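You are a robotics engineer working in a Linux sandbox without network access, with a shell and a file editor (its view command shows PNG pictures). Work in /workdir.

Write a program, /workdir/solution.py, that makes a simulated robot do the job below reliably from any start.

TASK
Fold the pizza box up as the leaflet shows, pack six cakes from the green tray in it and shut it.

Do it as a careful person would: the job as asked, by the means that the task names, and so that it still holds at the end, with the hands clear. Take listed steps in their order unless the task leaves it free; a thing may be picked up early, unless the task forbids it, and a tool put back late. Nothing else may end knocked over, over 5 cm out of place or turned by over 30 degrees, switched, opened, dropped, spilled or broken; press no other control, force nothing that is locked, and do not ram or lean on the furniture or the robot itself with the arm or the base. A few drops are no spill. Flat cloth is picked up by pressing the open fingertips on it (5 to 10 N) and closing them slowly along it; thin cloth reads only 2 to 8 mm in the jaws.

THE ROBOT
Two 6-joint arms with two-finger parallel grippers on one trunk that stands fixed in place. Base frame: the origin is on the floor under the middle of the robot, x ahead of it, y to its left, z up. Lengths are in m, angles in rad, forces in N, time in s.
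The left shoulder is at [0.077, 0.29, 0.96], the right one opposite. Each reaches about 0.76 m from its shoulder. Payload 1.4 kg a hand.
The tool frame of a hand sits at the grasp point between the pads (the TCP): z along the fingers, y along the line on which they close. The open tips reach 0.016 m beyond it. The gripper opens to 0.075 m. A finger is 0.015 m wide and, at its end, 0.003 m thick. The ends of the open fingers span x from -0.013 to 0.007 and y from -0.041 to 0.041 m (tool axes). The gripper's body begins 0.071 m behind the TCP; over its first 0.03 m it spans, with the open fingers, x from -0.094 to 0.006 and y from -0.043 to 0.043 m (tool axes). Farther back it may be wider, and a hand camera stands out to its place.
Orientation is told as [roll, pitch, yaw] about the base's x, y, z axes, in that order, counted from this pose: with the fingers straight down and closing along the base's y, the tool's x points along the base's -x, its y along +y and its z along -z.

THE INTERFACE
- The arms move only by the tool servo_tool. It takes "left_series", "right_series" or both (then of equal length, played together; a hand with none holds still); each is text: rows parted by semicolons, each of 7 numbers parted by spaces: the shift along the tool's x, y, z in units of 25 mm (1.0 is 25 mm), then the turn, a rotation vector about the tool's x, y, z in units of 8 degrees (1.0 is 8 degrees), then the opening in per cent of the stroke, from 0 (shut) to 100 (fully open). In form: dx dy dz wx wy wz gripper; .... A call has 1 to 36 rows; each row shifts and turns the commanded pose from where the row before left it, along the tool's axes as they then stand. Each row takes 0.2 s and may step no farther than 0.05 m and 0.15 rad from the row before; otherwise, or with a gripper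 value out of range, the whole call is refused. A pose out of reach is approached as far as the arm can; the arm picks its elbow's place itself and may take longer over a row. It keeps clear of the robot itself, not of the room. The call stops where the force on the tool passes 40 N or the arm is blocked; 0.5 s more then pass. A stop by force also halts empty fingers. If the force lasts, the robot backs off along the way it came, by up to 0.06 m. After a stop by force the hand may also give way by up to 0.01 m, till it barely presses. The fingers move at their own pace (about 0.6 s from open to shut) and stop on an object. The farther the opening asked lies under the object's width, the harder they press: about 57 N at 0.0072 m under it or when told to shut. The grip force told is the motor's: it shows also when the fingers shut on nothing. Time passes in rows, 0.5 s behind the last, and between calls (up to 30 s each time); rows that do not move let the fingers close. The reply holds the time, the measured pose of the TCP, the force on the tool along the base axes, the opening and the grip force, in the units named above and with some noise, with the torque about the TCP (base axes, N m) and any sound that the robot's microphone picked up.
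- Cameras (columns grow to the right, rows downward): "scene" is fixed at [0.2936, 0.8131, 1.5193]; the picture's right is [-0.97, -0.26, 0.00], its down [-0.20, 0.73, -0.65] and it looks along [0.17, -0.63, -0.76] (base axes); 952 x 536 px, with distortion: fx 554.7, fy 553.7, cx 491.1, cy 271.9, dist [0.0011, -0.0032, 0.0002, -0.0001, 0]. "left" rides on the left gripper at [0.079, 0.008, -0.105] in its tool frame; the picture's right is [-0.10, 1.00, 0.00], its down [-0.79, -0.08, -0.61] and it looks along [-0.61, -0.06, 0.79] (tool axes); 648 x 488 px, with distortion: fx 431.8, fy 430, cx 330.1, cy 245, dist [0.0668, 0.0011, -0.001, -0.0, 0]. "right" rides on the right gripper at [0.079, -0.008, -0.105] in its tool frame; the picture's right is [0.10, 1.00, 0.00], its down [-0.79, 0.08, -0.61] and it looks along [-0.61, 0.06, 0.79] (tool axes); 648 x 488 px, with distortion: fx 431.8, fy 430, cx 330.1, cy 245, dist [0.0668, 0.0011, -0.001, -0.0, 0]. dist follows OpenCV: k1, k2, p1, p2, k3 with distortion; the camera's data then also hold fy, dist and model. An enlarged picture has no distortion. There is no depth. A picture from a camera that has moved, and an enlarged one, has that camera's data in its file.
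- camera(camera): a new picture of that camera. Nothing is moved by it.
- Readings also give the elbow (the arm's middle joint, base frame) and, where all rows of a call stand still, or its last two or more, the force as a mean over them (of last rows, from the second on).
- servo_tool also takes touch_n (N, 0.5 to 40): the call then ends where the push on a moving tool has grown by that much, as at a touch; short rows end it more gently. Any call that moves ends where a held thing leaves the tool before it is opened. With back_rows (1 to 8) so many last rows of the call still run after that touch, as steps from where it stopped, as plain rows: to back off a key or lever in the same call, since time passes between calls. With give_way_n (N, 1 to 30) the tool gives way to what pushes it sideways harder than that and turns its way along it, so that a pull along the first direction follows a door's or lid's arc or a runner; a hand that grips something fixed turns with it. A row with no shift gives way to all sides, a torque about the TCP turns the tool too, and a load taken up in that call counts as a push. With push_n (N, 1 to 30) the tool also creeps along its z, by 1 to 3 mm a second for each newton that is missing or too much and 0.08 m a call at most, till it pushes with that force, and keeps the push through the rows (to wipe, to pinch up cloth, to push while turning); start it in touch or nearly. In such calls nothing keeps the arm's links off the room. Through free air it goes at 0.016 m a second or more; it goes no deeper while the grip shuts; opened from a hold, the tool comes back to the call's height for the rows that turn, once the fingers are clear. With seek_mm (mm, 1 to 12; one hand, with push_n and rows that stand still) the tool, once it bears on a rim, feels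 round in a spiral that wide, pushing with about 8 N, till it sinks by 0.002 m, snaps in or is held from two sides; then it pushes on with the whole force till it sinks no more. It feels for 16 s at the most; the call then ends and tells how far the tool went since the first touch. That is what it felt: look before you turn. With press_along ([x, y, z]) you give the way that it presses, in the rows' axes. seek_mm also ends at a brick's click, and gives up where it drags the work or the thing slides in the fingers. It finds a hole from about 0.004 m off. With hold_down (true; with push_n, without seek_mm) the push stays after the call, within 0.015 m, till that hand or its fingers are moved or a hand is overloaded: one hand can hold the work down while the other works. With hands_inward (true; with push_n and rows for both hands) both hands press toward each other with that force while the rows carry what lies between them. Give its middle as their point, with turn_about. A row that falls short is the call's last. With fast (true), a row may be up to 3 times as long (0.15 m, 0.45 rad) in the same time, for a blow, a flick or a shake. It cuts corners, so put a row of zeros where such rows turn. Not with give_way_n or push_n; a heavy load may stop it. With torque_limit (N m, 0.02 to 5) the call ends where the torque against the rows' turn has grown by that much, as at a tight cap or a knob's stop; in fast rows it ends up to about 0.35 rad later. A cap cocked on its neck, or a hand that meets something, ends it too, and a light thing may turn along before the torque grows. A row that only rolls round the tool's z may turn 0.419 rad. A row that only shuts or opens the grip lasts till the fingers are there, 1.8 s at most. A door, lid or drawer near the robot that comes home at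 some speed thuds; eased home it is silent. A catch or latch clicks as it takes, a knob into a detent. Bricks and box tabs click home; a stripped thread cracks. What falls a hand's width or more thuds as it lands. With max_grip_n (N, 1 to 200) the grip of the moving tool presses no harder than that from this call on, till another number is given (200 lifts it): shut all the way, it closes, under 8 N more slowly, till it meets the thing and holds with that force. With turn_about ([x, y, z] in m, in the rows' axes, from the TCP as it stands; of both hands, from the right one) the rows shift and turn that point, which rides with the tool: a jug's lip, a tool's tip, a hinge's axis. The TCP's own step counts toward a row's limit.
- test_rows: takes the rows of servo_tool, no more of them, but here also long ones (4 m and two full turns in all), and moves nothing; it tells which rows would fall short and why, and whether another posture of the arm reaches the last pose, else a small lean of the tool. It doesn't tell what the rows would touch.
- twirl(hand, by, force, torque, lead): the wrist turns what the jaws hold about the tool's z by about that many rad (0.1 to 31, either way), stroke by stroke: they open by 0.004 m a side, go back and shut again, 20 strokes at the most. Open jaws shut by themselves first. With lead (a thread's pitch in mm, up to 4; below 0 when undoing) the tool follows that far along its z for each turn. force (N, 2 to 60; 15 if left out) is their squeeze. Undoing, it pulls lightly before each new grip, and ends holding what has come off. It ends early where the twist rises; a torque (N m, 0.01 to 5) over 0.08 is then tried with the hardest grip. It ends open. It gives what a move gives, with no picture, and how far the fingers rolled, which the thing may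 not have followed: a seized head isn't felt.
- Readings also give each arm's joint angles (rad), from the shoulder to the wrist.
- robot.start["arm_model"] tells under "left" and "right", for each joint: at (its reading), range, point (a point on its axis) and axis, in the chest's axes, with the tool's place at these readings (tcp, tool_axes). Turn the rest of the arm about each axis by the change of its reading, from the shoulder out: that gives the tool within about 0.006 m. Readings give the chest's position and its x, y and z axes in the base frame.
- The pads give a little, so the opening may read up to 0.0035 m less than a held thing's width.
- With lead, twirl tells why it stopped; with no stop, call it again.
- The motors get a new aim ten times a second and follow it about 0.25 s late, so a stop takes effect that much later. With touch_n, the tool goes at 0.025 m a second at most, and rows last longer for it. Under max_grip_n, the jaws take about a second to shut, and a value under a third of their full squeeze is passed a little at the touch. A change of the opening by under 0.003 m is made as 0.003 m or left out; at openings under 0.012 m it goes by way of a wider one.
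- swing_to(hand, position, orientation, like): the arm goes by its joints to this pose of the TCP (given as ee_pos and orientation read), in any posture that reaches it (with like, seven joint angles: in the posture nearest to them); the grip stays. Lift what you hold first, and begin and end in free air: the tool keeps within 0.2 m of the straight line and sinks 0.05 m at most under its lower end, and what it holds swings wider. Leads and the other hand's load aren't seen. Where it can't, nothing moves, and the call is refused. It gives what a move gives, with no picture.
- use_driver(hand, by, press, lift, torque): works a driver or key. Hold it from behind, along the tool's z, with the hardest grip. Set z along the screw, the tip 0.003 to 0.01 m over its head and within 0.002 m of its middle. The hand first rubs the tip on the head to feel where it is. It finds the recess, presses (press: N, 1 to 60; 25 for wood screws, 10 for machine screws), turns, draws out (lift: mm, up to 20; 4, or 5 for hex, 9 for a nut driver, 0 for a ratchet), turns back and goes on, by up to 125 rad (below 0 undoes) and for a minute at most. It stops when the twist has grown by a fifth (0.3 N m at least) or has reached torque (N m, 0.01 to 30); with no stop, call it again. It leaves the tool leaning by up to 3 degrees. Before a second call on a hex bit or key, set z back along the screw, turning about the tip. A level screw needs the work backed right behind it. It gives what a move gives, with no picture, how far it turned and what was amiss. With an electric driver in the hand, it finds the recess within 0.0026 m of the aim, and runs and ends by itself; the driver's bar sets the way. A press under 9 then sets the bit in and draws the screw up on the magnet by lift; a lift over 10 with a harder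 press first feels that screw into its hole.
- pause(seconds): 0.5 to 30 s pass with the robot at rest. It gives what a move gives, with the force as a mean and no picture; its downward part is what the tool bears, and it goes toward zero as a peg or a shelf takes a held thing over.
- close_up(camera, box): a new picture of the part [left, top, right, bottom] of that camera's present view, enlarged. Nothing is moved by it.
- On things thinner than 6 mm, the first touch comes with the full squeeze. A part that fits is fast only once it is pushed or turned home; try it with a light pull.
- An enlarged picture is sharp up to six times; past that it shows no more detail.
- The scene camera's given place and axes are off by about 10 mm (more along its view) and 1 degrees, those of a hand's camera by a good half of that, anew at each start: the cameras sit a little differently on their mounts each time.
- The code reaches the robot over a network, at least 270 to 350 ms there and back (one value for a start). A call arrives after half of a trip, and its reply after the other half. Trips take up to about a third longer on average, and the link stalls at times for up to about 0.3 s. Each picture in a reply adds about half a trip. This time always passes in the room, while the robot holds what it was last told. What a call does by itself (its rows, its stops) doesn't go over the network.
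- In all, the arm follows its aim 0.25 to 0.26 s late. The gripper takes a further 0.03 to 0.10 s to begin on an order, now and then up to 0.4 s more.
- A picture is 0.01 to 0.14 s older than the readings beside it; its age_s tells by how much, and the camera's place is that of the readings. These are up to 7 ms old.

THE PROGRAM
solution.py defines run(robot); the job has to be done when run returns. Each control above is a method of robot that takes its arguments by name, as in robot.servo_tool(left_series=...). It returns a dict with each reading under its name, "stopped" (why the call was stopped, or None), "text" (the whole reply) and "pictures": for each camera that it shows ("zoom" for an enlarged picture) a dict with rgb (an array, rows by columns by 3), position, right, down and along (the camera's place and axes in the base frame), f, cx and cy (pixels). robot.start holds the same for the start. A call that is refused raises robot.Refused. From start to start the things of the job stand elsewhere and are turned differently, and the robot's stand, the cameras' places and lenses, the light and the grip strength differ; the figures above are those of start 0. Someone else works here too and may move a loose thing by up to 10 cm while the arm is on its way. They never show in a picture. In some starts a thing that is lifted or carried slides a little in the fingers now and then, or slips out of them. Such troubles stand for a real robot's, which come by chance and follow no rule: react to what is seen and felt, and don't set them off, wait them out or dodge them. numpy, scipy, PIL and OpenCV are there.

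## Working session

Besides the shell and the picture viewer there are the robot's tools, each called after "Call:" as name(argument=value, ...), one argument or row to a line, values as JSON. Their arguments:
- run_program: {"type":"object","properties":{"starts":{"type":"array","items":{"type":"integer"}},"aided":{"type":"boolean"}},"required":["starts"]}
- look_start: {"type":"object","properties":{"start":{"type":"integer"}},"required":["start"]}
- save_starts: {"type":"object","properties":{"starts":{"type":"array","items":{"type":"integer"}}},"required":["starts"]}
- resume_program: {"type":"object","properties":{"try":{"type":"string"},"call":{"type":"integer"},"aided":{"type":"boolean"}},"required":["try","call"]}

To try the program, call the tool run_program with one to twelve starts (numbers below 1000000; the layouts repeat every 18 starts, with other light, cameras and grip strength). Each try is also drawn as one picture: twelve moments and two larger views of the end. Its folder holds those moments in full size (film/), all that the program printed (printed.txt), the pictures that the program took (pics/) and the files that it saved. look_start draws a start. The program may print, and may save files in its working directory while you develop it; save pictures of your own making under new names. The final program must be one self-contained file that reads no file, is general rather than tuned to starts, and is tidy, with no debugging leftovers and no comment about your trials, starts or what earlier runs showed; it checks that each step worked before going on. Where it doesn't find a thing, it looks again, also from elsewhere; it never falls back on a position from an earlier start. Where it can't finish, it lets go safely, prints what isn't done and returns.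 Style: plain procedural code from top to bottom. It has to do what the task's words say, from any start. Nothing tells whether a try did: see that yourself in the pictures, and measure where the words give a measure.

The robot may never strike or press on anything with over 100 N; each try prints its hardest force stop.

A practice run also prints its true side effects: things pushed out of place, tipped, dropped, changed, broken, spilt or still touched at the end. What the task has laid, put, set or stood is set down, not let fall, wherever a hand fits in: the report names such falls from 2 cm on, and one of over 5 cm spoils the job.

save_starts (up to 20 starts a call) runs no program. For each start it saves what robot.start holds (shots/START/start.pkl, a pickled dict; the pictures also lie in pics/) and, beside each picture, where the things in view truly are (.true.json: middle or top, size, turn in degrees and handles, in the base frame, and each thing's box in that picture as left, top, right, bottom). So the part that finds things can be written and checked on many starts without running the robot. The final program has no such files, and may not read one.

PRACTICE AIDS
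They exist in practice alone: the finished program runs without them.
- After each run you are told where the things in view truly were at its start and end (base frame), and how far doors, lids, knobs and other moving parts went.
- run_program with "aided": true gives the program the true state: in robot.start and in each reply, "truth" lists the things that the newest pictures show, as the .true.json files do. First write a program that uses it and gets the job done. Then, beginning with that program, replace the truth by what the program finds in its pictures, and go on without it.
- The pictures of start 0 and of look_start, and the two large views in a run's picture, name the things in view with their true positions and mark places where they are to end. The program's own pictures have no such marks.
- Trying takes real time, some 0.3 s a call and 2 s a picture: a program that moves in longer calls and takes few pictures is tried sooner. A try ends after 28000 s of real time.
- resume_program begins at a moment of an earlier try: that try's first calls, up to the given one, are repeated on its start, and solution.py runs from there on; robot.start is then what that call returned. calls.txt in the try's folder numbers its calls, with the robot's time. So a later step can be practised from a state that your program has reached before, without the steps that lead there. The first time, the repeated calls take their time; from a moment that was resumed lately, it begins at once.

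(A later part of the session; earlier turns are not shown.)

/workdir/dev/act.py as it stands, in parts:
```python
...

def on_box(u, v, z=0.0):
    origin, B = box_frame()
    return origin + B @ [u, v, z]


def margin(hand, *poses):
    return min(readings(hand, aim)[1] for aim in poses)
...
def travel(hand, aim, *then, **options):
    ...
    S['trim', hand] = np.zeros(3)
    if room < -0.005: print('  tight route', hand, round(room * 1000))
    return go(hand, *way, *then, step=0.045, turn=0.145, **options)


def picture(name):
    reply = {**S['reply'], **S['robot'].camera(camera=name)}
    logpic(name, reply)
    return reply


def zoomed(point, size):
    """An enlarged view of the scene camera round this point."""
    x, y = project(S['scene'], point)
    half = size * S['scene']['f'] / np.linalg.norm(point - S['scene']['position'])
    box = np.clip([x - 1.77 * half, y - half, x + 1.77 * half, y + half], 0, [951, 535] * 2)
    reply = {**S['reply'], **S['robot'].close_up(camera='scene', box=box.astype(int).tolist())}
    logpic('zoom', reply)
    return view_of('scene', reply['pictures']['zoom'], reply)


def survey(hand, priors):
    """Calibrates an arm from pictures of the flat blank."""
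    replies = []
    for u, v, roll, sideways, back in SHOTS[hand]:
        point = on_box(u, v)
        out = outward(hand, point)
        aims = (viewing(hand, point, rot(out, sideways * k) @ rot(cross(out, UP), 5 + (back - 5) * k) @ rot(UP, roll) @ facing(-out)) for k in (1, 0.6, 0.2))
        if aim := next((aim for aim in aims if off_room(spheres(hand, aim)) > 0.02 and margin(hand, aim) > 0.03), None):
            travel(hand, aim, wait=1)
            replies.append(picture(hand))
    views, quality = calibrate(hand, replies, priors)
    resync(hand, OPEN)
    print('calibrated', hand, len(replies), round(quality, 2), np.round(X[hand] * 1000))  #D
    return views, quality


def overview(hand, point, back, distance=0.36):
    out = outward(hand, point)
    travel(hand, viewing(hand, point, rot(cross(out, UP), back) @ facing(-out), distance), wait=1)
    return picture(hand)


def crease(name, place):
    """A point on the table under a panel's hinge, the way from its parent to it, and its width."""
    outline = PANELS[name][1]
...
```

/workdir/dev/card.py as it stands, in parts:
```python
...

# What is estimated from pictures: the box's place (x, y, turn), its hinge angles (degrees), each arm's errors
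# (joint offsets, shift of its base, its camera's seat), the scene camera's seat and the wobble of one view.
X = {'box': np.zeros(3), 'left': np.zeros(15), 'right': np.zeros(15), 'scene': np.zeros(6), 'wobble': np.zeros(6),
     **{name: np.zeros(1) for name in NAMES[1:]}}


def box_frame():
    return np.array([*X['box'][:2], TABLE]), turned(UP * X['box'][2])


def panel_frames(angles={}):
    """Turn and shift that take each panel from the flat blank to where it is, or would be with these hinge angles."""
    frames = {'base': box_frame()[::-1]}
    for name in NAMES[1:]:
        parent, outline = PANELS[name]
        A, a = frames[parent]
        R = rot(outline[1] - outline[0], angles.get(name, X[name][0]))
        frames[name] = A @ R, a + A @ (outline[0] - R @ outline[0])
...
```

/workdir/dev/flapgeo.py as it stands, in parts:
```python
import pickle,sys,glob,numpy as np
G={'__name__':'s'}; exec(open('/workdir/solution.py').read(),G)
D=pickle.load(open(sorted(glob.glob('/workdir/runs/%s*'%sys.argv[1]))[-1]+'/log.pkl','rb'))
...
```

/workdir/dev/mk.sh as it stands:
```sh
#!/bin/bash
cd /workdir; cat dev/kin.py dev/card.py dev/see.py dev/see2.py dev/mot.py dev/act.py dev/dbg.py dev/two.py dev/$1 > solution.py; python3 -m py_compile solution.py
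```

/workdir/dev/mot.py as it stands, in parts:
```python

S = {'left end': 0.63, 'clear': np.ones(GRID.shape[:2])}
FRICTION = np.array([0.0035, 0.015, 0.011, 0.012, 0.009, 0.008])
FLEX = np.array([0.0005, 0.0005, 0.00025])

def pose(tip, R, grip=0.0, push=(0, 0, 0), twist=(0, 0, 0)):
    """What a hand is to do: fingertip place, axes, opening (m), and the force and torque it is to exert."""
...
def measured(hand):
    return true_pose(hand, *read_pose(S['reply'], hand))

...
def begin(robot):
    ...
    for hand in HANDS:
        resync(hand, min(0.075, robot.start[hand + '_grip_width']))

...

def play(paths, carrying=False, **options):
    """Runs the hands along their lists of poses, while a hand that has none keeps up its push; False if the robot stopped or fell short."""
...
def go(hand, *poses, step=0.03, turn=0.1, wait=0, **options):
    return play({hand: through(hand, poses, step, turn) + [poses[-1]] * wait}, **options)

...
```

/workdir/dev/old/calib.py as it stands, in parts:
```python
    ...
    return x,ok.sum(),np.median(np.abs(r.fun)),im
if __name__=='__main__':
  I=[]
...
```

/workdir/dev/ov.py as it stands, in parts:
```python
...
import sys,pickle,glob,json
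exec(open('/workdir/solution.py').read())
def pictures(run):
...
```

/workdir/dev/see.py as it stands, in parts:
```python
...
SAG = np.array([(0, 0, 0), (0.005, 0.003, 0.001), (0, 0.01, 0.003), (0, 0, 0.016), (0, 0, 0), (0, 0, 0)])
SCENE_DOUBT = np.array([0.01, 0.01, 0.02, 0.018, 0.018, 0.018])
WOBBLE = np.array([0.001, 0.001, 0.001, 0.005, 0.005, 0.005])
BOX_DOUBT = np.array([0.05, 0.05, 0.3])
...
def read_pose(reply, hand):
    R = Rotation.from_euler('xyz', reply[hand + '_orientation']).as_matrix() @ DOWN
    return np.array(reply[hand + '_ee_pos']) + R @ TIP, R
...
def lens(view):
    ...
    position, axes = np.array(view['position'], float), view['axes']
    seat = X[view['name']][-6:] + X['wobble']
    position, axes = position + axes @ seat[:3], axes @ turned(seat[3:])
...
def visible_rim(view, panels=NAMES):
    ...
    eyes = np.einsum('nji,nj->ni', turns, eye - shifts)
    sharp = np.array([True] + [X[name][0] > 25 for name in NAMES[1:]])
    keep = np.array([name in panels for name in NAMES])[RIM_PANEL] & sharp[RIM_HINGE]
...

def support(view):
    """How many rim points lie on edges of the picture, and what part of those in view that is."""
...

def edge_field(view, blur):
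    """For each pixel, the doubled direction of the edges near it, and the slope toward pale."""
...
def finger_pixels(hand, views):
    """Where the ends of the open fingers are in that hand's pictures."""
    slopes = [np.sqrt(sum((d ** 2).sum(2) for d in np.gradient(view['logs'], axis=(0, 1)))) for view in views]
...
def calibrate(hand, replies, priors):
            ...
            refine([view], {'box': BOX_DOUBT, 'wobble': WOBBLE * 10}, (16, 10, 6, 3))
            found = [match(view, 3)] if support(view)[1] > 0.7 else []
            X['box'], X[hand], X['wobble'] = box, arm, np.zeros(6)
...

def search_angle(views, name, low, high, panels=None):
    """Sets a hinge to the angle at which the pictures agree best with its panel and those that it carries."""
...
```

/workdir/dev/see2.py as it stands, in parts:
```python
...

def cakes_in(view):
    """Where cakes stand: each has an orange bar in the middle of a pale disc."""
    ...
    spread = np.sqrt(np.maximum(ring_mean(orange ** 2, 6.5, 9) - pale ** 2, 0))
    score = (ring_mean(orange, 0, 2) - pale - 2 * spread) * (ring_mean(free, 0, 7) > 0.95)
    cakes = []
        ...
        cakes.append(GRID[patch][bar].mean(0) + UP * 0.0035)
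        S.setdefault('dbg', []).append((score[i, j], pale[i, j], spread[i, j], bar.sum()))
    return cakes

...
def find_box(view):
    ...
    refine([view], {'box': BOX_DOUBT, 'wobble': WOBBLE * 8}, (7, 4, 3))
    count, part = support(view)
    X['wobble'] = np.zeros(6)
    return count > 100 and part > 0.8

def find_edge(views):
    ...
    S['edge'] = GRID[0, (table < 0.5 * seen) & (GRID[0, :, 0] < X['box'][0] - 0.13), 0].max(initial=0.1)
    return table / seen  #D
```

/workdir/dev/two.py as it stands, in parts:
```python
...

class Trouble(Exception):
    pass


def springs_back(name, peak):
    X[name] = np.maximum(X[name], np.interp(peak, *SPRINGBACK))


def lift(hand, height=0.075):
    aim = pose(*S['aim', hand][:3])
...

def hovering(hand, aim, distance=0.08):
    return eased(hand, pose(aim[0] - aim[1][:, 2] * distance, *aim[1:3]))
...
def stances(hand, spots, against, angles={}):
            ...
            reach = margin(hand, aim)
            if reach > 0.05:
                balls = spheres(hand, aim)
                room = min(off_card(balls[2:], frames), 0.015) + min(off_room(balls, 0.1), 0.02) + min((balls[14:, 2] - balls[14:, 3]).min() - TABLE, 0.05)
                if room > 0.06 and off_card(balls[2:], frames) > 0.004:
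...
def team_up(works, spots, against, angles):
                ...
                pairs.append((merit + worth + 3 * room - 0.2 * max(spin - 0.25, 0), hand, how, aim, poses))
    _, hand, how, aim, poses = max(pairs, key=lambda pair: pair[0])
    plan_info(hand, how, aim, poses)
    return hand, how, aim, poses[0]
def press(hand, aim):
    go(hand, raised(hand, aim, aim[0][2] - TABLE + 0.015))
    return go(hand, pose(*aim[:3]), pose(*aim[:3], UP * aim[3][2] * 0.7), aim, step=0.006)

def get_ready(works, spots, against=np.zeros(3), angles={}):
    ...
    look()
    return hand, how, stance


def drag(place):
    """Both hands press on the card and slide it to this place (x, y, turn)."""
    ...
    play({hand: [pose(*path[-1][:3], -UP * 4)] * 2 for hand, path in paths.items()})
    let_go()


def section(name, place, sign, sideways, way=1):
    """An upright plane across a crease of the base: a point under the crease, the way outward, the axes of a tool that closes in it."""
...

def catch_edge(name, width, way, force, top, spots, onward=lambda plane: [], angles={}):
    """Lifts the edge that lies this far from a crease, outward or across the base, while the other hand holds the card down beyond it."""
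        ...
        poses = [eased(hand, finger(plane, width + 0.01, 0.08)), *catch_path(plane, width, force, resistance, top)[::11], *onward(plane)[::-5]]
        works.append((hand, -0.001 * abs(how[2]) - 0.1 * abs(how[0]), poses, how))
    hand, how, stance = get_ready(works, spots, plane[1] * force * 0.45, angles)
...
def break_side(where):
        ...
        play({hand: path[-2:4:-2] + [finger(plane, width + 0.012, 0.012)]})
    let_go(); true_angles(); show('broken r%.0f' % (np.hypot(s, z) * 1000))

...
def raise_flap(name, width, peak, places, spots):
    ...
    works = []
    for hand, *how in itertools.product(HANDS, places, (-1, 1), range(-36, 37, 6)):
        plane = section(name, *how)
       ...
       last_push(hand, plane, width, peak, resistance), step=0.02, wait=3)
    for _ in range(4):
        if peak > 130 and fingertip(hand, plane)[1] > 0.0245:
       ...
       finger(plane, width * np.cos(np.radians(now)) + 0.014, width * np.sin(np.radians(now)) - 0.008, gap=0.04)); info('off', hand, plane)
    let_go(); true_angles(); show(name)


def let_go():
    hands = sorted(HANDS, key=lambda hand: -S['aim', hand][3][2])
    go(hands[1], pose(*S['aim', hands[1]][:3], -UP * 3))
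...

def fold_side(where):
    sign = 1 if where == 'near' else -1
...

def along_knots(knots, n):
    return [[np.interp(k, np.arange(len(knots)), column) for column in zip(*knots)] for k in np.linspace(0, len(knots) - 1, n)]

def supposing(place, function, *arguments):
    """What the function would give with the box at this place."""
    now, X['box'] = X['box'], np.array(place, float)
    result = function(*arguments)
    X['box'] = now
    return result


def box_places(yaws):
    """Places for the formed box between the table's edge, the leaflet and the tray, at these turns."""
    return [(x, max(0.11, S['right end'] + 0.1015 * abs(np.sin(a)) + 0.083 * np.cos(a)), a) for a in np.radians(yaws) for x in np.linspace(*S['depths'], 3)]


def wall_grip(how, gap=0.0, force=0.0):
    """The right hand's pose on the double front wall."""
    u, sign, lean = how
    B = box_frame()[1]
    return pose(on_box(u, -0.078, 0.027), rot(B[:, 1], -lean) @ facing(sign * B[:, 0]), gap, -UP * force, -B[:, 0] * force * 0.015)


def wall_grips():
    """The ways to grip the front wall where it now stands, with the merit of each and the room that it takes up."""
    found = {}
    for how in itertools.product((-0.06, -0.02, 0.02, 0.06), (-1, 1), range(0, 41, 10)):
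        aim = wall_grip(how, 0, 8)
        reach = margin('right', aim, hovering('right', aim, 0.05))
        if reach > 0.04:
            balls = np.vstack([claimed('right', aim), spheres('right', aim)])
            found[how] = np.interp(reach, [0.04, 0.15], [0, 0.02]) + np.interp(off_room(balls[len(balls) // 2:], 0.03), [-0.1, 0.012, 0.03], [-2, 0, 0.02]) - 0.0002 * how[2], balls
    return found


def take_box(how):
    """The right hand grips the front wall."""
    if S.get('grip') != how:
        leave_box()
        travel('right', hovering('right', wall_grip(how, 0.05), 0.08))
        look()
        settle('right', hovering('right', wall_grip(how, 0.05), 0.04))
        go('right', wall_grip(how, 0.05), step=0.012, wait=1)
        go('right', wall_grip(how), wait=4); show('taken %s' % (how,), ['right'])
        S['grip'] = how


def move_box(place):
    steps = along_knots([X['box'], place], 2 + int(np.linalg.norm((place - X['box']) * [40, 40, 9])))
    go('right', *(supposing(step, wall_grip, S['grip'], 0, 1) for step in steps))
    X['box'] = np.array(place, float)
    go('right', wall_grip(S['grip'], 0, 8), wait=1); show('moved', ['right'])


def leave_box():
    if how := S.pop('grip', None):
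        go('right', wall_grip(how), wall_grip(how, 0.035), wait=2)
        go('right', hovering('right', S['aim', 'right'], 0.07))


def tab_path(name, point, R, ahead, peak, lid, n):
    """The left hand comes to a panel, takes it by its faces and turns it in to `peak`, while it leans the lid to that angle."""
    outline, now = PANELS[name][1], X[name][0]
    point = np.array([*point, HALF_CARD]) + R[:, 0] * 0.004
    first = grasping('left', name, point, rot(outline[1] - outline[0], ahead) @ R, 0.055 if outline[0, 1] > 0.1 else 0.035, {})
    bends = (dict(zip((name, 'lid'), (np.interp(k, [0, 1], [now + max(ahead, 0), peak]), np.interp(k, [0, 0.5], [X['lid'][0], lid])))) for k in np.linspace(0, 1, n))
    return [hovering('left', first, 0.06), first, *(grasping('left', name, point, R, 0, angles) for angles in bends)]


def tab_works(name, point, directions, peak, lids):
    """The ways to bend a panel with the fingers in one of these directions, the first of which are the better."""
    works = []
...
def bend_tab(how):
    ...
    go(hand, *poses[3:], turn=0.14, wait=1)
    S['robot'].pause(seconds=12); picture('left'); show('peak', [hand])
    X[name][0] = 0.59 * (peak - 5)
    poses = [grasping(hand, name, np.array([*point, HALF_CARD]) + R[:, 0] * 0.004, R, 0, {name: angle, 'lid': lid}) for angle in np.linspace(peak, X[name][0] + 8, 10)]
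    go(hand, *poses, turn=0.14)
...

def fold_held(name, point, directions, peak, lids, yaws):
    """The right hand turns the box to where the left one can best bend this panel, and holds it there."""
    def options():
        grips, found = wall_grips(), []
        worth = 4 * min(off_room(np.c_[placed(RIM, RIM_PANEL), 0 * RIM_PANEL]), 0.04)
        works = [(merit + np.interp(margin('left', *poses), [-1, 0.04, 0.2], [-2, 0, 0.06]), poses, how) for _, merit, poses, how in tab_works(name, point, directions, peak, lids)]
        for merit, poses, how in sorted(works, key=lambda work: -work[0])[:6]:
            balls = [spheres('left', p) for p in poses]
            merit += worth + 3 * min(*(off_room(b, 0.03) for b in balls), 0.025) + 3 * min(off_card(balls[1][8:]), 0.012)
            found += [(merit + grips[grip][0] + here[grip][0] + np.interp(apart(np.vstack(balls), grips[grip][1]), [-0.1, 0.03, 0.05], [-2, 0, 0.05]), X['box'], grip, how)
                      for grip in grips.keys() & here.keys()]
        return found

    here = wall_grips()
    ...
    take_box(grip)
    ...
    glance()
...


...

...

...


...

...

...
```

```bash
cd /workdir && grep -h "break_side" dev/e1*.py dev/old/*.py 2>/dev/null | cut -c1-160 | sort | uniq | head -5; ls dev/old | head -3; f=$(grep -l "broken" runs/0*/printed.txt | tail -1); echo $f; cut -c1-170 $f | head -40; grep -B8 -h "dragged" runs/059*/printed.txt | cut -c1-200; grep -h "drag((" runs/059*/solution.py
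```

```text
    break_side('near'); break_side('far')
calib.py
calib2.py
dbg.py
runs/052_start3/printed.txt
resumed 500.1 500.1
look [-3.4 -6.6 -0. ] [0.61 0.22] t=515 box 415,242,11/0 WT=86 FW=89 IW=93 NBE=-32 FFE=90 NS=90 FS=89 FBE=-8
grip t=523 NBE=-19 | [-109  113   20] d[ 4  3 -7] r[ 1 -1 -1] F[-2 -1  0] g16
peak t=533 box 417,242,10/1 NBE=148 | [-83  55  21] d[ 0  5 -6] r[ 1 -1 -1] F[2 0 1] g2
near back ear t=544 box 417,242,10/0 NBE=79
look [-3.4 -4.7 -0.3] [0.48 0.38] t=554 NFE=90
grip t=565  | [109 121  23] d[ 2  2 -4] r[ 1 -1 -1] F[-1  0  1] g3
peak t=576 FBE=142 | [77 44 23] d[-3  1 -4] r[ 1  0 -3] F[1 0 2] g3
far back ear t=586 box 418,243,10/0 FBE=78
look [-5.1 -6.4 -0.9] [0.87 0.46] t=592 
table [257   0] F[-1  7] t=601 
edge [245   0] F[7 2] t=603 
carried [203 133] F[4 1] t=609 box 418,242,9/0 LF=3 L=26 BW=12
broken r243 t=617 box 419,242,9/0 LF=1 L=4 BW=-0
look [-5.  -5.1 -0.3] [0.89 0.33] t=622 
table [258   1] F[1 7] t=631 L=0
reached 102 F1 [-48 227] F[0 0] t=638 L=4
off [172 181] F[0 0] t=642 box 419,243,9/0 
back wall t=647 
look [-4.  -3.5 -0.5] [0.97 0.37] t=647 
resumed 585.8 585.8
plan left [0.0] m0.74 | hold [-50 -20] lean31 m0.28 apart39 card11 F-12
look [-4.5 -6.2  0.2] [0.62 0.32] t=592 box 418,243,10/0 NS=89 NFE=90 WT=86 IW=93 FW=89 NBE=79 FFE=90 FBE=78 FS=89
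dragged t=606 box 426,113,3/0 BW=-2 | [-23  56   1] d[ 0  2 -2] r[ 1  1 -1] F[-2  3 10] g0 | [ -81 -150    5] d[ 2 -2  2] r[-1 -1 -1] F[2 6 8] g0
    drag((0.41, 0.126, 0.0)); look()
```

```bash
cd /workdir && grep -h '>>' runs/0*/printed.txt | sed 's/[-0-9.]\+/N/g' | cut -c1-230 | sort | uniq -c | sort -rn | head -16
```

```text
    121   >> right hand out of reach, approached as far as the arm can: row N (row N: the arm would meet the other arm; short by N m and N rad)
     46   >> stops so far: N, the hardest at N N
     29   >> ['left hand out of reach, approached as far as the arm can: row N (row N: the arm would meet the other arm; short by N m and N rad)', 'the right forearm leant on something, up to N N', 'stops so far: N']
     18   >> ['left hand out of reach, approached as far as the arm can: row N (row N: the arm would meet the other arm; short by N m and N rad)', 'stops so far: N, the hardest at N N']
     16   >> taken
     16   >> ['hardest press of base, trunk or arm so far: N N', 'stops so far: N, the hardest at N N']
     15   >> left hand out of reach, approached as far as the arm can: row N (row N: joint N at its end (N is at the shoulder); short by N m and N rad)
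     14   >> ['stops so far: N, the hardest at N N']
     14   >> ['left hand out of reach, approached as far as the arm can: row N (row N: the arm would meet the other arm; short by N m and N rad)', 'the right forearm leant on something, up to N N', 'hardest press of base, trunk or arm so 
      4   >> the right forearm leant on something, up to N N
      4   >> ['right hand out of reach, approached as far as the arm can: row N (row N: the arm would meet the other arm; short by N m and N rad)', 'the right forearm leant on something, up to N N', 'stops so far: N']
      3   >> stopped in row N (right hand): the arm was blocked (hand on something outside); the commanded pose is now the measured one
      3   >> left hand out of reach, approached as far as the arm can: row N (row N: the arm would meet the robot's body; short by N m and N rad)
      3   >> ['the right forearm leant on something, up to N N', 'hardest press of base, trunk or arm so far: N N', 'stops so far: N, the hardest at N N']
      3   >> ['left hand out of reach, approached as far as the arm can: row N (row N: the arm would meet the other arm; short by N m and N rad)']
      3   >> ["left hand out of reach, approached as far as the arm can: row N (row N: the arm would meet the robot's body; short by N m and N rad)"]
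```

```bash
cd /workdir && cp -r dev /tmp/dev_bak_0800 && python3 - <<'EOF'
import re
# ---------------- see.py
p='dev/see.py'; s=open(p).read()
s=s.replace("SCENE_DOUBT = np.array([0.01, 0.01, 0.02, 0.018, 0.018, 0.018])\n","NUDGE = 0.25 * ARM_DOUBT * (np.arange(15) < 9) + 1e-6\n")
s=s.replace("seat = X[view['name']][-6:] + X['wobble']","seat = X[view['name']][-6:] + X['wobble'] if view['name'] in HANDS else X['wobble']")
old=s[s.index('def support'):s.index('def edge_field')]
s=s.replace(old,'''def support(*views):
    """What part of the rim points in view lie on edges of the pictures; toward a half where there are few."""
    pairs = [match(view, 3) for view in views]
    return ((abs(misfit(pairs)) < 2).sum() + 10) / (sum(pair[-1] for pair in pairs) + 20)


''')
s=s.replace("support(view)[1] > 0.7","support(view) > 0.68")
old=s[s.index('def search_angle'):]
s=s.replace(old,'''def search_angle(views, name):
    """Sets a hinge to the angle at which the pictures agree best with its panel and those that it carries."""
    panels = [other for other in NAMES if name in lineage(other)]
    outline = PANELS[name][1]
    span = np.ptp(np.vstack([PANELS[other][1] for other in panels]) @ cross(UP, unit(outline[1] - outline[0])))
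    scores = {}
    for angle in np.arange(-15 if name.endswith('ear') else 0, 126, np.degrees(0.004 / span)):
        believe(name, angle)
        scores[angle] = agreement(views, panels, 3)
    believe(name, max(scores, key=scores.get))


def fit(views, hinges, doubt):
    """Adjusts the box's place, these hinges and, a little, the arms that took the views."""
    X.update({view['name']: S['calibrated', view['name']] for view in views})
    refine(views, {'box': doubt, **{view['name']: NUDGE for view in views}, **dict.fromkeys(hinges, 10.0)}, (10, 6, 3))


def locate(views, hinges):
    """Finds the box in these views, near where it was or else farther off, and measures these hinges. True if it was found."""
    before, fits = dict(X), []
    for search, view in itertools.product([(0.024, 0.12, 0.004), (0.14, 0.7, 0.007)], views):
        X.update(before)
        search_box(view, *search)
        for name in hinges:
            search_angle(views, name)
        fit(views, hinges, BOX_DOUBT)
        fits.append((support(*views), dict(X)))
        if fits[-1][0] > 0.68 or len(fits) == len(views) and max(part for part, _ in fits) > 0.55:
            break
    part, estimates = max(fits, key=lambda option: option[0])
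    X.update(estimates if part > 0.42 else before)
    note('locate', hinges, np.round([part for part, _ in fits], 2))  #D
    return part > 0.42
''')
open(p,'w').write(s)

p='dev/card.py'; s=open(p).read()
old=s[s.index('# What is estimated'):s.index('def box_frame')]
s=s.replace(old,'''# What is estimated from pictures: the box's place (x, y, turn), its hinge angles (degrees), each arm's errors
# (joint offsets, shift of its base, its camera's seat) and the wobble of one view.
X = {'box': np.zeros(3), 'left': np.zeros(15), 'right': np.zeros(15), 'wobble': np.zeros(6), **{name: np.zeros(1) for name in NAMES[1:]}}


def angle_of(name):
    return X[name][0]


def believe(name, angle):
    X[name] = np.array([angle], float)


''')
s=s.replace("angles.get(name, X[name][0])","angles.get(name, angle_of(name))")
s=s.replace("def panel_frames(","""def on_box(u, v, z=0.0):
    origin, B = box_frame()
    return origin + B @ [u, v, z]


def panel_frames(""")
open(p,'w').write(s)
p='dev/see.py'; s=open(p).read(); s=s.replace("X[name][0] > 25","angle_of(name) > 25"); open(p,'w').write(s)

# ---------------- see2.py
p='dev/see2.py'; s=open(p).read()
s=s.replace("        S.setdefault('dbg', []).append((score[i, j], pale[i, j], spread[i, j], bar.sum()))\n","")
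s=s.replace("(ring_mean(free, 0, 7) > 0.95)","(ring_mean(free, 0, 7) > 0.95) * (S['clear'] > 0.015) * (GRID[..., 1] > -0.48)")
s=s.replace("    return table / seen  #D\n","")
s=s.replace("""    count, part = support(view)
    X['wobble'] = np.zeros(6)
    return count > 100 and part > 0.8""","""    found = support(view) > 0.8
    X['wobble'] = np.zeros(6)
    return found""")
open(p,'w').write(s)

# ---------------- mot.py
p='dev/mot.py'; s=open(p).read()
s=s.replace("S = {'left end': 0.63, 'clear': np.ones(GRID.shape[:2])}\n","# The robot's last reply, what each hand was last told, and what is known of the work place.\nS = {'left end': 0.63, 'clear': np.ones(GRID.shape[:2]), 'edge': 0.1, 'cakes': [], 'clicks': 0, 'tries': 0}\n")
s=s.replace("def pose(tip","class Trouble(Exception):\n    pass\n\n\ndef pose(tip",1)
old=s[s.index('def play'):s.index('def go(')]
s=s.replace(old,'''def play(paths, carrying=False, again=True, **options):
    """Runs the hands along their lists of poses, while a hand that has none keeps up its push."""
    paths = {hand: paths.get(hand, [S['aim', hand]]) for hand in HANDS if hand in paths or S['aim', hand][3].any()}
    n = max(len(path) for path in paths.values())
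    paths = {hand: path + path[-1:] * (n - len(path)) for hand, path in paths.items()}
    check(paths)  #D
    series = {hand + '_series': ';'.join(row(hand, aim) for aim in path[:36]) for hand, path in paths.items()}
    reply = S['reply'] = S['robot'].servo_tool(**series, **options)
    S['clicks'] += reply['text'].count('click')
    log()  #D
    astray = [hand for hand in HANDS if reply['stopped'] or hand + ' hand out of reach' in reply['text']]
    for hand in astray:
        resync(hand, S['aim', hand][2])
    slipped = re.search(r'row (\\d+).*left the tool', reply['stopped'] or '')
    if reply['stopped'] and (carrying or not slipped):
        raise Trouble(reply['stopped'])
    done = int(slipped[1]) - 1 if slipped else min(n - bool(astray and again), 36)
    if done < n:
        play({hand: path[done:done + 1] * 2 * bool(astray) + path[done:] for hand, path in paths.items()}, carrying, not astray, **options)


''')
s=s.replace("    return play({hand: through(","    play({hand: through(")
open(p,'w').write(s)

# ---------------- act.py
p='dev/act.py'; s=open(p).read()
s=s.replace('''def on_box(u, v, z=0.0):
    origin, B = box_frame()
    return origin + B @ [u, v, z]


''','''def best(options):
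    """The option with the highest merit, which comes first in each. On a further try a near rival may win."""
    if not (options := list(options)):
        raise Trouble('no arm reaches there')
    return max(options, key=lambda option: option[0] + 0.003 * S['tries'] * np.random.randn())


''')
s=s.replace("    if room < -0.005: print('  tight route', hand, round(room * 1000))\n    return go(","    if room < -0.005: note('TIGHT route', hand, round(room * 1000))  #D\n    go(")
s=s[:s.index('def picture')]+'''def picture(name):
    reply = {**S['reply'], **S['robot'].camera(camera=name)}
    logpic(name, reply)  #D
    return reply


def snap(name):
    reply = picture(name)
    return view_of(name, reply['pictures'][name], reply)


def overview(hand, point, back, distance):
    out = outward(hand, point)
    travel(hand, viewing(hand, point, rot(cross(out, UP), back) @ facing(-out), distance), wait=1)
    return snap(hand)


def survey(hand, priors):
    """Calibrates an arm from pictures of the flat blank; returns them if they agree with the result."""
    replies = []
    for u, v, roll, sideways, back in SHOTS[hand]:
        point = on_box(u, v)
        out = outward(hand, point)
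        aims = (viewing(hand, point, rot(out, sideways * k) @ rot(cross(out, UP), 5 + (back - 5) * k) @ rot(UP, roll) @ facing(-out)) for k in (1, 0.6, 0.2))
        if aim := next((aim for aim in aims if off_room(spheres(hand, aim)) > 0.02 and margin(hand, aim) > 0.03), None):
            travel(hand, aim, wait=1)
            replies.append(picture(hand))
    if MOCK: S['calibrated', hand] = X[hand]; return [None]  #D
    views, quality = calibrate(hand, replies, priors)
    note('calibrated', hand, len(replies), round(quality, 2), np.round(X[hand] * 1000))  #D
    S['calibrated', hand] = X[hand]
    resync(hand, OPEN)
    return views if quality > 0.65 else []


def get_bearings():
    """Finds the blank, the leaflet and the table's edge, and calibrates both arms."""
    pictures = [view_of(name, S['reply']['pictures'][name], S['reply']) for name in ('scene', 'left')]
    for y in (0.2, 0.05, 0.35):
        if any(map(find_box, pictures)):
            S['left end'] = max(0.63, X['box'][1] + 0.47)
            find_leaflet(pictures[0])
            if (views := survey('left', {'box': (X['box'], BOX_DOUBT)})) and survey('right', {}):
                park('right')
                park('left')
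                if MOCK: return mock_bearings()  #D
                find_edge(views)
                scene = snap('scene')
                refine([scene], {'wobble': WOBBLE * 8}, (20, 12, 6, 3))
                if support(scene) > 0.7:
                    find_leaflet(scene)
                X['wobble'] = np.zeros(6)
                bearings_info()  #D
                return
        park('right')
        view = overview('left', np.array([0.4, y, TABLE]), 10, 0.42)
        park('left')
        pictures = [snap('scene'), view]
    raise Trouble('the flat box was not found')


def inspect(*hinges, hands=HANDS[::-1]):
    """Looks at the box from above, finds it anew and measures these hinges."""
    for back, distance in (15, 0.36), (0, 0.44), (30, 0.4):
        middle = placed(RIM, RIM_PANEL)[np.isin(RIM_PANEL, [0, *map(NAMES.index, hinges)])].mean(0)
        views = [overview(hand, middle - 0.02 * outward(hand, middle), back, distance) for hand in hands]
        if MOCK: return  #D
        found = locate(views, hinges)
        found = compare(hinges, found)  #D
        X.update({hand: S['calibrated', hand] for hand in hands})
        if found:
            return
    raise Trouble('the box was lost from sight')


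def look(*hands):
    """A last look from just over the work."""
    if MOCK: return  #D
    views = [snap(hand) for hand in hands]
    fit(views, [], np.array([0.003, 0.003, 0.02]))
    if look_info(views): return  #D
    if support(*views) < 0.42:
        raise Trouble('the box is not where it was')


def note_cakes(view):
    """Brings the list of cakes up to date where this view shows the table."""
    found = cakes_in(view)
    if MOCK: return mock_cakes(view)  #D
    cakes_info(view, found)  #D
    for cake in S['cakes']:
        shown = sample(view['open'], project(view, cake + CUBE[None] * [0.02, 0.02, 0] + UP * 0.028)).all()
        if not shown and all(np.linalg.norm(cake - fresh) > 0.04 for fresh in found):
            found.append(cake)
    S['cakes'] = found


def find_cakes():
    """Looks over the table to the right of the box, and farther round, till six cakes are known."""
    for shift in (0, 0), (0, 0), (-0.09, 0), (0.07, -0.08), (0.07, 0.1), (-0.05, -0.14), (-0.05, 0.18):
        loose = [cake for cake in S['cakes'] if np.linalg.norm(cake - on_box(0, 0)) > 0.13]
        middle = np.mean(loose, 0) if loose else np.array([0.42, max(X['box'][1] - 0.36, -0.25), TABLE])
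        point = np.clip(middle + [*shift, 0], [0.3, -0.35, 0], [0.6, 0.2, 1])
        note_cakes(overview('right', point, 10, 0.4))
        if len(S['cakes']) == 6:
            return
    raise Trouble('six cakes were not found')
'''
open(p,'w').write(s)
EOF
python3 - <<'EOF'
p='/workdir/dev/two.py'; s=open(p).read()
def rep(a,b,n=1):
    global s
    assert a in s,a
    s=s.replace(a,b) if n==0 else s.replace(a,b,n)
def swap(start,end,new):
    global s
    i=s.index(start); j=s.index(end,i) if end else len(s); s=s[:i]+new+s[j:]
swap("class Trouble","def springs_back","")
rep("X[name] = np.maximum(X[name], np.interp(peak, *SPRINGBACK))","believe(name, max(angle_of(name), np.interp(peak, *SPRINGBACK)))")
swap("def lift(","def hovering",'''def lifted(hand, height=0.075):
    aim = pose(*S['aim', hand][:3])
    return raised(hand, aim, max(height, aim[0][2] - TABLE + 0.04))


def lift(hand, height=0.075):
    make_room(hand, lifted(hand, height))
    go(hand, pose(*S['aim', hand][:3]), lifted(hand, height))


def let_go():
    play({hand: through(hand, [pose(*S['aim', hand][:3])]) for hand in HANDS})
    play({hand: through(hand, [lifted(hand)]) for hand in HANDS})


''')
swap("def let_go():\n    hands","def fold_side","")
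rep("            if reach > 0.05:\n                balls = spheres(hand, aim)\n","            if reach > 0.05 and point[0] > S['edge'] + 0.02:\n                balls = spheres(hand, aim)\n")
rep("max(pairs, key=lambda pair: pair[0])\n    plan_info(hand, how, aim, poses)","best(pairs)\n    plan_info(hand, how, aim, poses)  #D")
rep("    return go(hand, pose(*aim[:3]), pose(*aim[:3], UP","    go(hand, pose(*aim[:3]), pose(*aim[:3], UP")
rep("    look()\n    return hand, how, stance","    look(*HANDS)\n    return hand, how, stance")
swap("def drag(","def section",'''def supposing(place, function, *arguments):
    """What the function would give with the box at this place."""
    now, X['box'] = X['box'], np.array(place, float)
    result = function(*arguments)
    X['box'] = now
    return result


def best_place(ideal, rest=(-0.02, 0.05), follow=0.0):
    """The place nearest to an ideal one where the box is clear of the tray, the leaflet and the trunk and has the point `rest` on the table.
    The ideal turn grows by `follow` for each metre farther left. Returns the place, its cost and that of the present place."""
    origin, B = box_frame()
    rim = (placed(RIM, RIM_PANEL)[::4] - origin) @ B

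    def cost(place):
        points = supposing(place, lambda: box_frame()[0] + rim @ box_frame()[1].T)
        rooms = [off_room(np.c_[points, np.zeros(len(points))]), cdist(points[:, :2], S['tray'][:, :2]).min() - 0.06, supposing(place, on_box, *rest)[0] - S['edge']]
        off = place - ideal - UP * follow * (place[1] - ideal[1])
        return abs(off) @ [1, 0.5, 0.15] + 4 * np.maximum(0.035 - np.array(rooms), 0).sum()

    place = np.array([ideal[0], max(ideal[1], S['tray'][:, 1].max() + 0.3), ideal[2]])
    for step in [0.03] * 6 + [0.01] * 4 + [0.004] * 3:
        place = min((place + np.multiply(way, [step, step, 3 * step]) for way in itertools.product((0, -1, 1), repeat=3)), key=cost)
    return place, cost(place), cost(X['box'])


def drag(place):
    """Both hands press on the card and slide it to this place (x, y, turn)."""
    origin, change = box_frame()[0], place - X['box']

    def path(hand, aim):
        points = [origin + k * change * [1, 1, 0] + turned(UP * change[2] * k) @ (aim[0] - origin) for k in np.linspace(0, 1.1, 16)]
        pull = (points[-1] - points[0]) / max(np.linalg.norm(points[-1] - points[0]), 0.03)
        return [eased(hand, pose(point + 0.006 * pull, aim[1], 0, (0.4 * pull - UP) * 8), limit=24) for point in points]

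    def spots(*vs):
        return [(u, v) for u in (-0.04, 0.02, 0.06) for v in vs if supposing(place, on_box, u, v)[0] > S['edge'] + 0.02][:2 * len(vs)]

    works = [('left', merit, [raised('left', aim, 0.075), *path('left', aim)[::15]], aim) for merit, aim in stances('left', spots(0.16), np.zeros(3))]
    _, *aims = get_ready(works, spots(-0.02, -0.11))
    for hand, aim in zip(HANDS, aims):
        press(hand, pose(*aim[:3], -UP * 8))
    play({hand: (way := path(hand, aim)) + way[-1:] * 3 for hand, aim in zip(HANDS, aims)})
    show('dragged to %s' % np.round(place * [1000, 1000, 57.3]), HANDS)  #D
    X['box'] = place
    play({hand: [pose(*S['aim', hand][:3], -UP * 4)] * 2 for hand in HANDS})
    let_go()


''')
i=s.index("def supposing",s.index("def along_knots")); s=s[:i]+s[s.index("def wall_grip(",i):]
rep("    let_go(); true_angles(); show('broken r%.0f' % (np.hypot(s, z) * 1000))","    note('broken r%.0f' % (np.hypot(s, z) * 1000))  #D\n    let_go()")
rep("    let_go(); true_angles(); show(name)","    let_go()",0)
rep("    let_go(); true_angles(); show('seated')","    let_go()")
rep("        works.append((hand, -0.001 * abs(how[2]) - 0.1 * abs(how[0]), poses, how))","        works.append((hand, awkwardness(plane, width, *how), poses, how))",0)
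rep("def catch_edge(",'''def awkwardness(plane, width, place, sign, sideways, way=1):
    """A flap is best taken in its middle, with the hand upright, and where the finger finds the table beyond it."""
    return -0.001 * abs(sideways) - 0.1 * abs(place) - max(S['edge'] + 0.03 - (plane[0] + plane[1] * width)[0], 0)


def catch_edge(''')
rep("itertools.product(HANDS, places, (-1, 1), range(-36, 37, 6))","itertools.product(HANDS, places, (-1, 1), range(-42, 43, 6))")
rep("range(-42, 43, 6)):\n        path = roll_path","range(-48, 49, 6)):\n        path = roll_path")
swap("def take_box","def tab_path",'''def take_box(how):
    """The right hand grips the front wall."""
    travel('right', hovering('right', wall_grip(how, 0.05), 0.08))
    look('right')
    settle('right', hovering('right', wall_grip(how, 0.05), 0.04))
    go('right', wall_grip(how, 0.05), step=0.012, wait=1)
    go('right', wall_grip(how), wait=4)
    show('taken %s' % (how,), ['right'])  #D
    if MOCK: return  #D
    if not 0.004 < S['reply']['right_grip_width'] < 0.02:
        raise Trouble('the front wall is not in the fingers')


def move_box(how, place):
    steps = along_knots([X['box'], place], 2 + int(np.linalg.norm((place - X['box']) * [40, 40, 9])))
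    go('right', *(supposing(step, wall_grip, how, 0, 1) for step in steps))
    X['box'] = place
    go('right', wall_grip(how, 0, 8), wait=1)
    show('moved to %s' % np.round(place * [1000, 1000, 57.3]), ['right'])  #D


def leave_box(how):
    go('right', wall_grip(how), wall_grip(how, 0.035), wait=2)
    go('right', hovering('right', S['aim', 'right'], 0.07))


def carry(place):
    """Moves the formed box to this place."""
    here, there = wall_grips(), supposing(place, wall_grips)
    how = best((here[how][0] + there[how][0] - 0.1 * abs(how[0]), how) for how in here if how in there)[1]
    take_box(how)
    move_box(how, place)
    leave_box(how)


''')
swap("def fold_held","def fold_back_ear",'''def fold_held(name, point, directions, peak, lids, yaws):
    """The right hand turns the box to where the left one can best bend this panel, and holds it there."""
    def options(cost):
        grips, found = wall_grips(), []
        works = [(merit + np.interp(margin('left', *poses), [-1, 0.04, 0.2], [-2, 0, 0.06]), poses, how) for _, merit, poses, how in tab_works(name, point, directions, peak, lids)]
        for merit, poses, how in sorted(works, key=lambda work: -work[0])[:6]:
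            balls = [spheres('left', p) for p in poses]
            merit += 3 * min(*(off_room(b, 0.03) for b in balls), 0.025) + 3 * min(off_card(balls[1][8:]), 0.012) - cost
            found += [(merit + worth + here[grip][0] + np.interp(apart(np.vstack(balls), taken), [-0.1, 0.03, 0.05], [-2, 0, 0.05]), X['box'], grip, how)
                      for grip, (worth, taken) in grips.items() if grip in here]
        return found

    here = wall_grips()
    places = [best_place([x, 0.115, yaw])[:2] for yaw in np.radians(yaws) for x in (0.38, 0.41, 0.44)]
    _, place, grip, how = best(option for place, cost in places for option in supposing(place, options, 0.2 * cost + 0.02 * abs(place[2] - X['box'][2])))
    take_box(grip)
    move_box(grip, place)
    plan_info('left', [*how[3:], np.degrees(np.arcsin(how[2][int(name.endswith('ear')), 2]))], S['aim', 'right'], tab_path(*how, 9))  #D
    inspect(hands=['left'])
    travel('left', tab_path(*how, 2)[0])
    look('left')
    bend_tab(how)
    leave_box(grip)


''')
rep("    S['robot'].pause(seconds=12); picture('left'); show('peak', [hand])\n    X[name][0] = 0.59 * (peak - 5)","    S['robot'].pause(seconds=12)\n    peep('peak', hand)  #D\n    believe(name, 0.59 * (peak - 5))")
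rep("def raise_front():\n    tip_base('front wall')\n","def raise_front():\n")
swap("    plane = section('front wall', *how)\n    press(other(hand), stance)\n    path = roll_path(plane)","def seat_tabs",'''    plane = section('front wall', *how)
    press(other(hand), stance)
    if angle_of('front wall') < 82:
        path = roll_path(plane)
        go(hand, raised(hand, path[0], 0.12), path[0], wait=1)
        believe('wall top', 45)
        believe('inner wall', 30)
        for i in range(1, len(path), 4):
            go(hand, *path[i:i + 4])
            info('roll %.0f' % (S['reply'][hand + '_grip_width'] * 1000), hand, plane, -1)  #D
    else:
        go(hand, *(finger(plane, -0.0035, z, 0, 0, 0.04, 0, 0) for z in (0.09, 0.02)), step=0.015)
    for name in ('front wall', 'wall top', 'inner wall', 'near front ear', 'far front ear'):
        believe(name, 90)
    seat_tabs(hand, plane)


''')
rep("    stance = max(options, key=lambda option: option[0])[1]\n    plan_info(hand, [], stance, [pinch])","    stance = best(options)[1]\n    plan_info(hand, [], stance, [pinch])  #D")
rep("    S['clicks'] = 0\n    for _ in range(4):","    for _ in range(4):")
rep("wait=4); show('slipped')\n","wait=4)\n        show('slipped clicks %d' % S['clicks'])  #D\n        if MOCK: S['clicks'] = 2  #D\n")
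rep("""    go(hand, *path, wait=1); picture("right"); info('lid', hand, plane, 0)
    X['back wall'][0], X['lid'][0] = 27, 53
""","""    go(hand, *path, wait=1)
    S['robot'].pause(seconds=10)
    peep('lid', 'right')  #D
    believe('back wall', 30)
    believe('lid', 53)
""")
rep("    go('right', pose(*S['aim', 'right'][:3])); lift('right'); inspect('lid up')","    lift(other(hand))")
swap("def pack_cake(","def shut_lid",'''def nearest_cake(point, within):
    cakes = [cake for cake in S['cakes'] if np.linalg.norm((cake - point)[:2]) < within]
    return min(cakes, key=lambda cake: np.linalg.norm(cake - point), default=None)


def free_slots():
    slots = [on_box(u, v, 0.003) for v in (0.034, -0.025) for u in (0.056, 0, -0.056)]
    return [slot for slot in slots if nearest_cake(slot, 0.013) is None]


def pack_cake():
    """Carries the cake that suits best to the next free place in the box. One that lies astray in the box comes first."""
    def others(cake):
        return [rest for rest in S['cakes'] if rest is not cake]

    slots, options = free_slots(), []
    placed_well = [nearest_cake(on_box(u, v), 0.013) for u in (0.056, 0, -0.056) for v in (0.034, -0.025)]
    loose = [cake for cake in S['cakes'] if all(cake is not good for good in placed_well)]
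    for cake in [cake for cake in loose if np.linalg.norm(cake - on_box(0, 0)) < 0.11] or loose:
        slot = next((slot for slot in slots if all(np.linalg.norm(rest - slot) > 0.047 for rest in others(cake))), slots[0])
        for hand in HANDS:
            here, there = cake_grips(hand, cake, others(cake)), cake_grips(hand, slot, others(cake))
            options += [(here[lean][0] + there[lean][0] + 0.08 * (hand == 'right') + 0.05 * cake[1], hand, cake, slot, lean, here[lean][1], there[lean][1])
                        for lean in here if lean in there]
    merit, hand, cake, slot, lean, first, second = best(options)
    note('cake', round(merit, 3), hand, np.round(cake[:2] * 1000), lean, first, second)  #D
    travel(hand, hovering(hand, holding_cake(hand, cake, first, lean, 0.066, 0.03), 0.07), wait=1)
    note_cakes(snap(hand))
    if (cake := nearest_cake(cake, 0.02)) is None:
        raise Trouble('the cake is not where it was')
    settle(hand, holding_cake(hand, cake, first, lean, 0.066, 0.035))
    go(hand, holding_cake(hand, cake, first, lean, 0.066), step=0.012, wait=1)
    go(hand, holding_cake(hand, cake, first, lean), max_grip_n=4)
    show('cake', [hand])  #D
    if MOCK: S['reply'][hand + '_grip_width'] = 0.04; S['mock cakes'] = others(cake) + [slot]  #D
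    if not 0.03 < S['reply'][hand + '_grip_width'] < 0.052:
        raise Trouble('no cake is in the fingers')
    S['cakes'] = others(cake)
    make_room(hand, holding_cake(hand, slot, second, lean, 0, 0.075))
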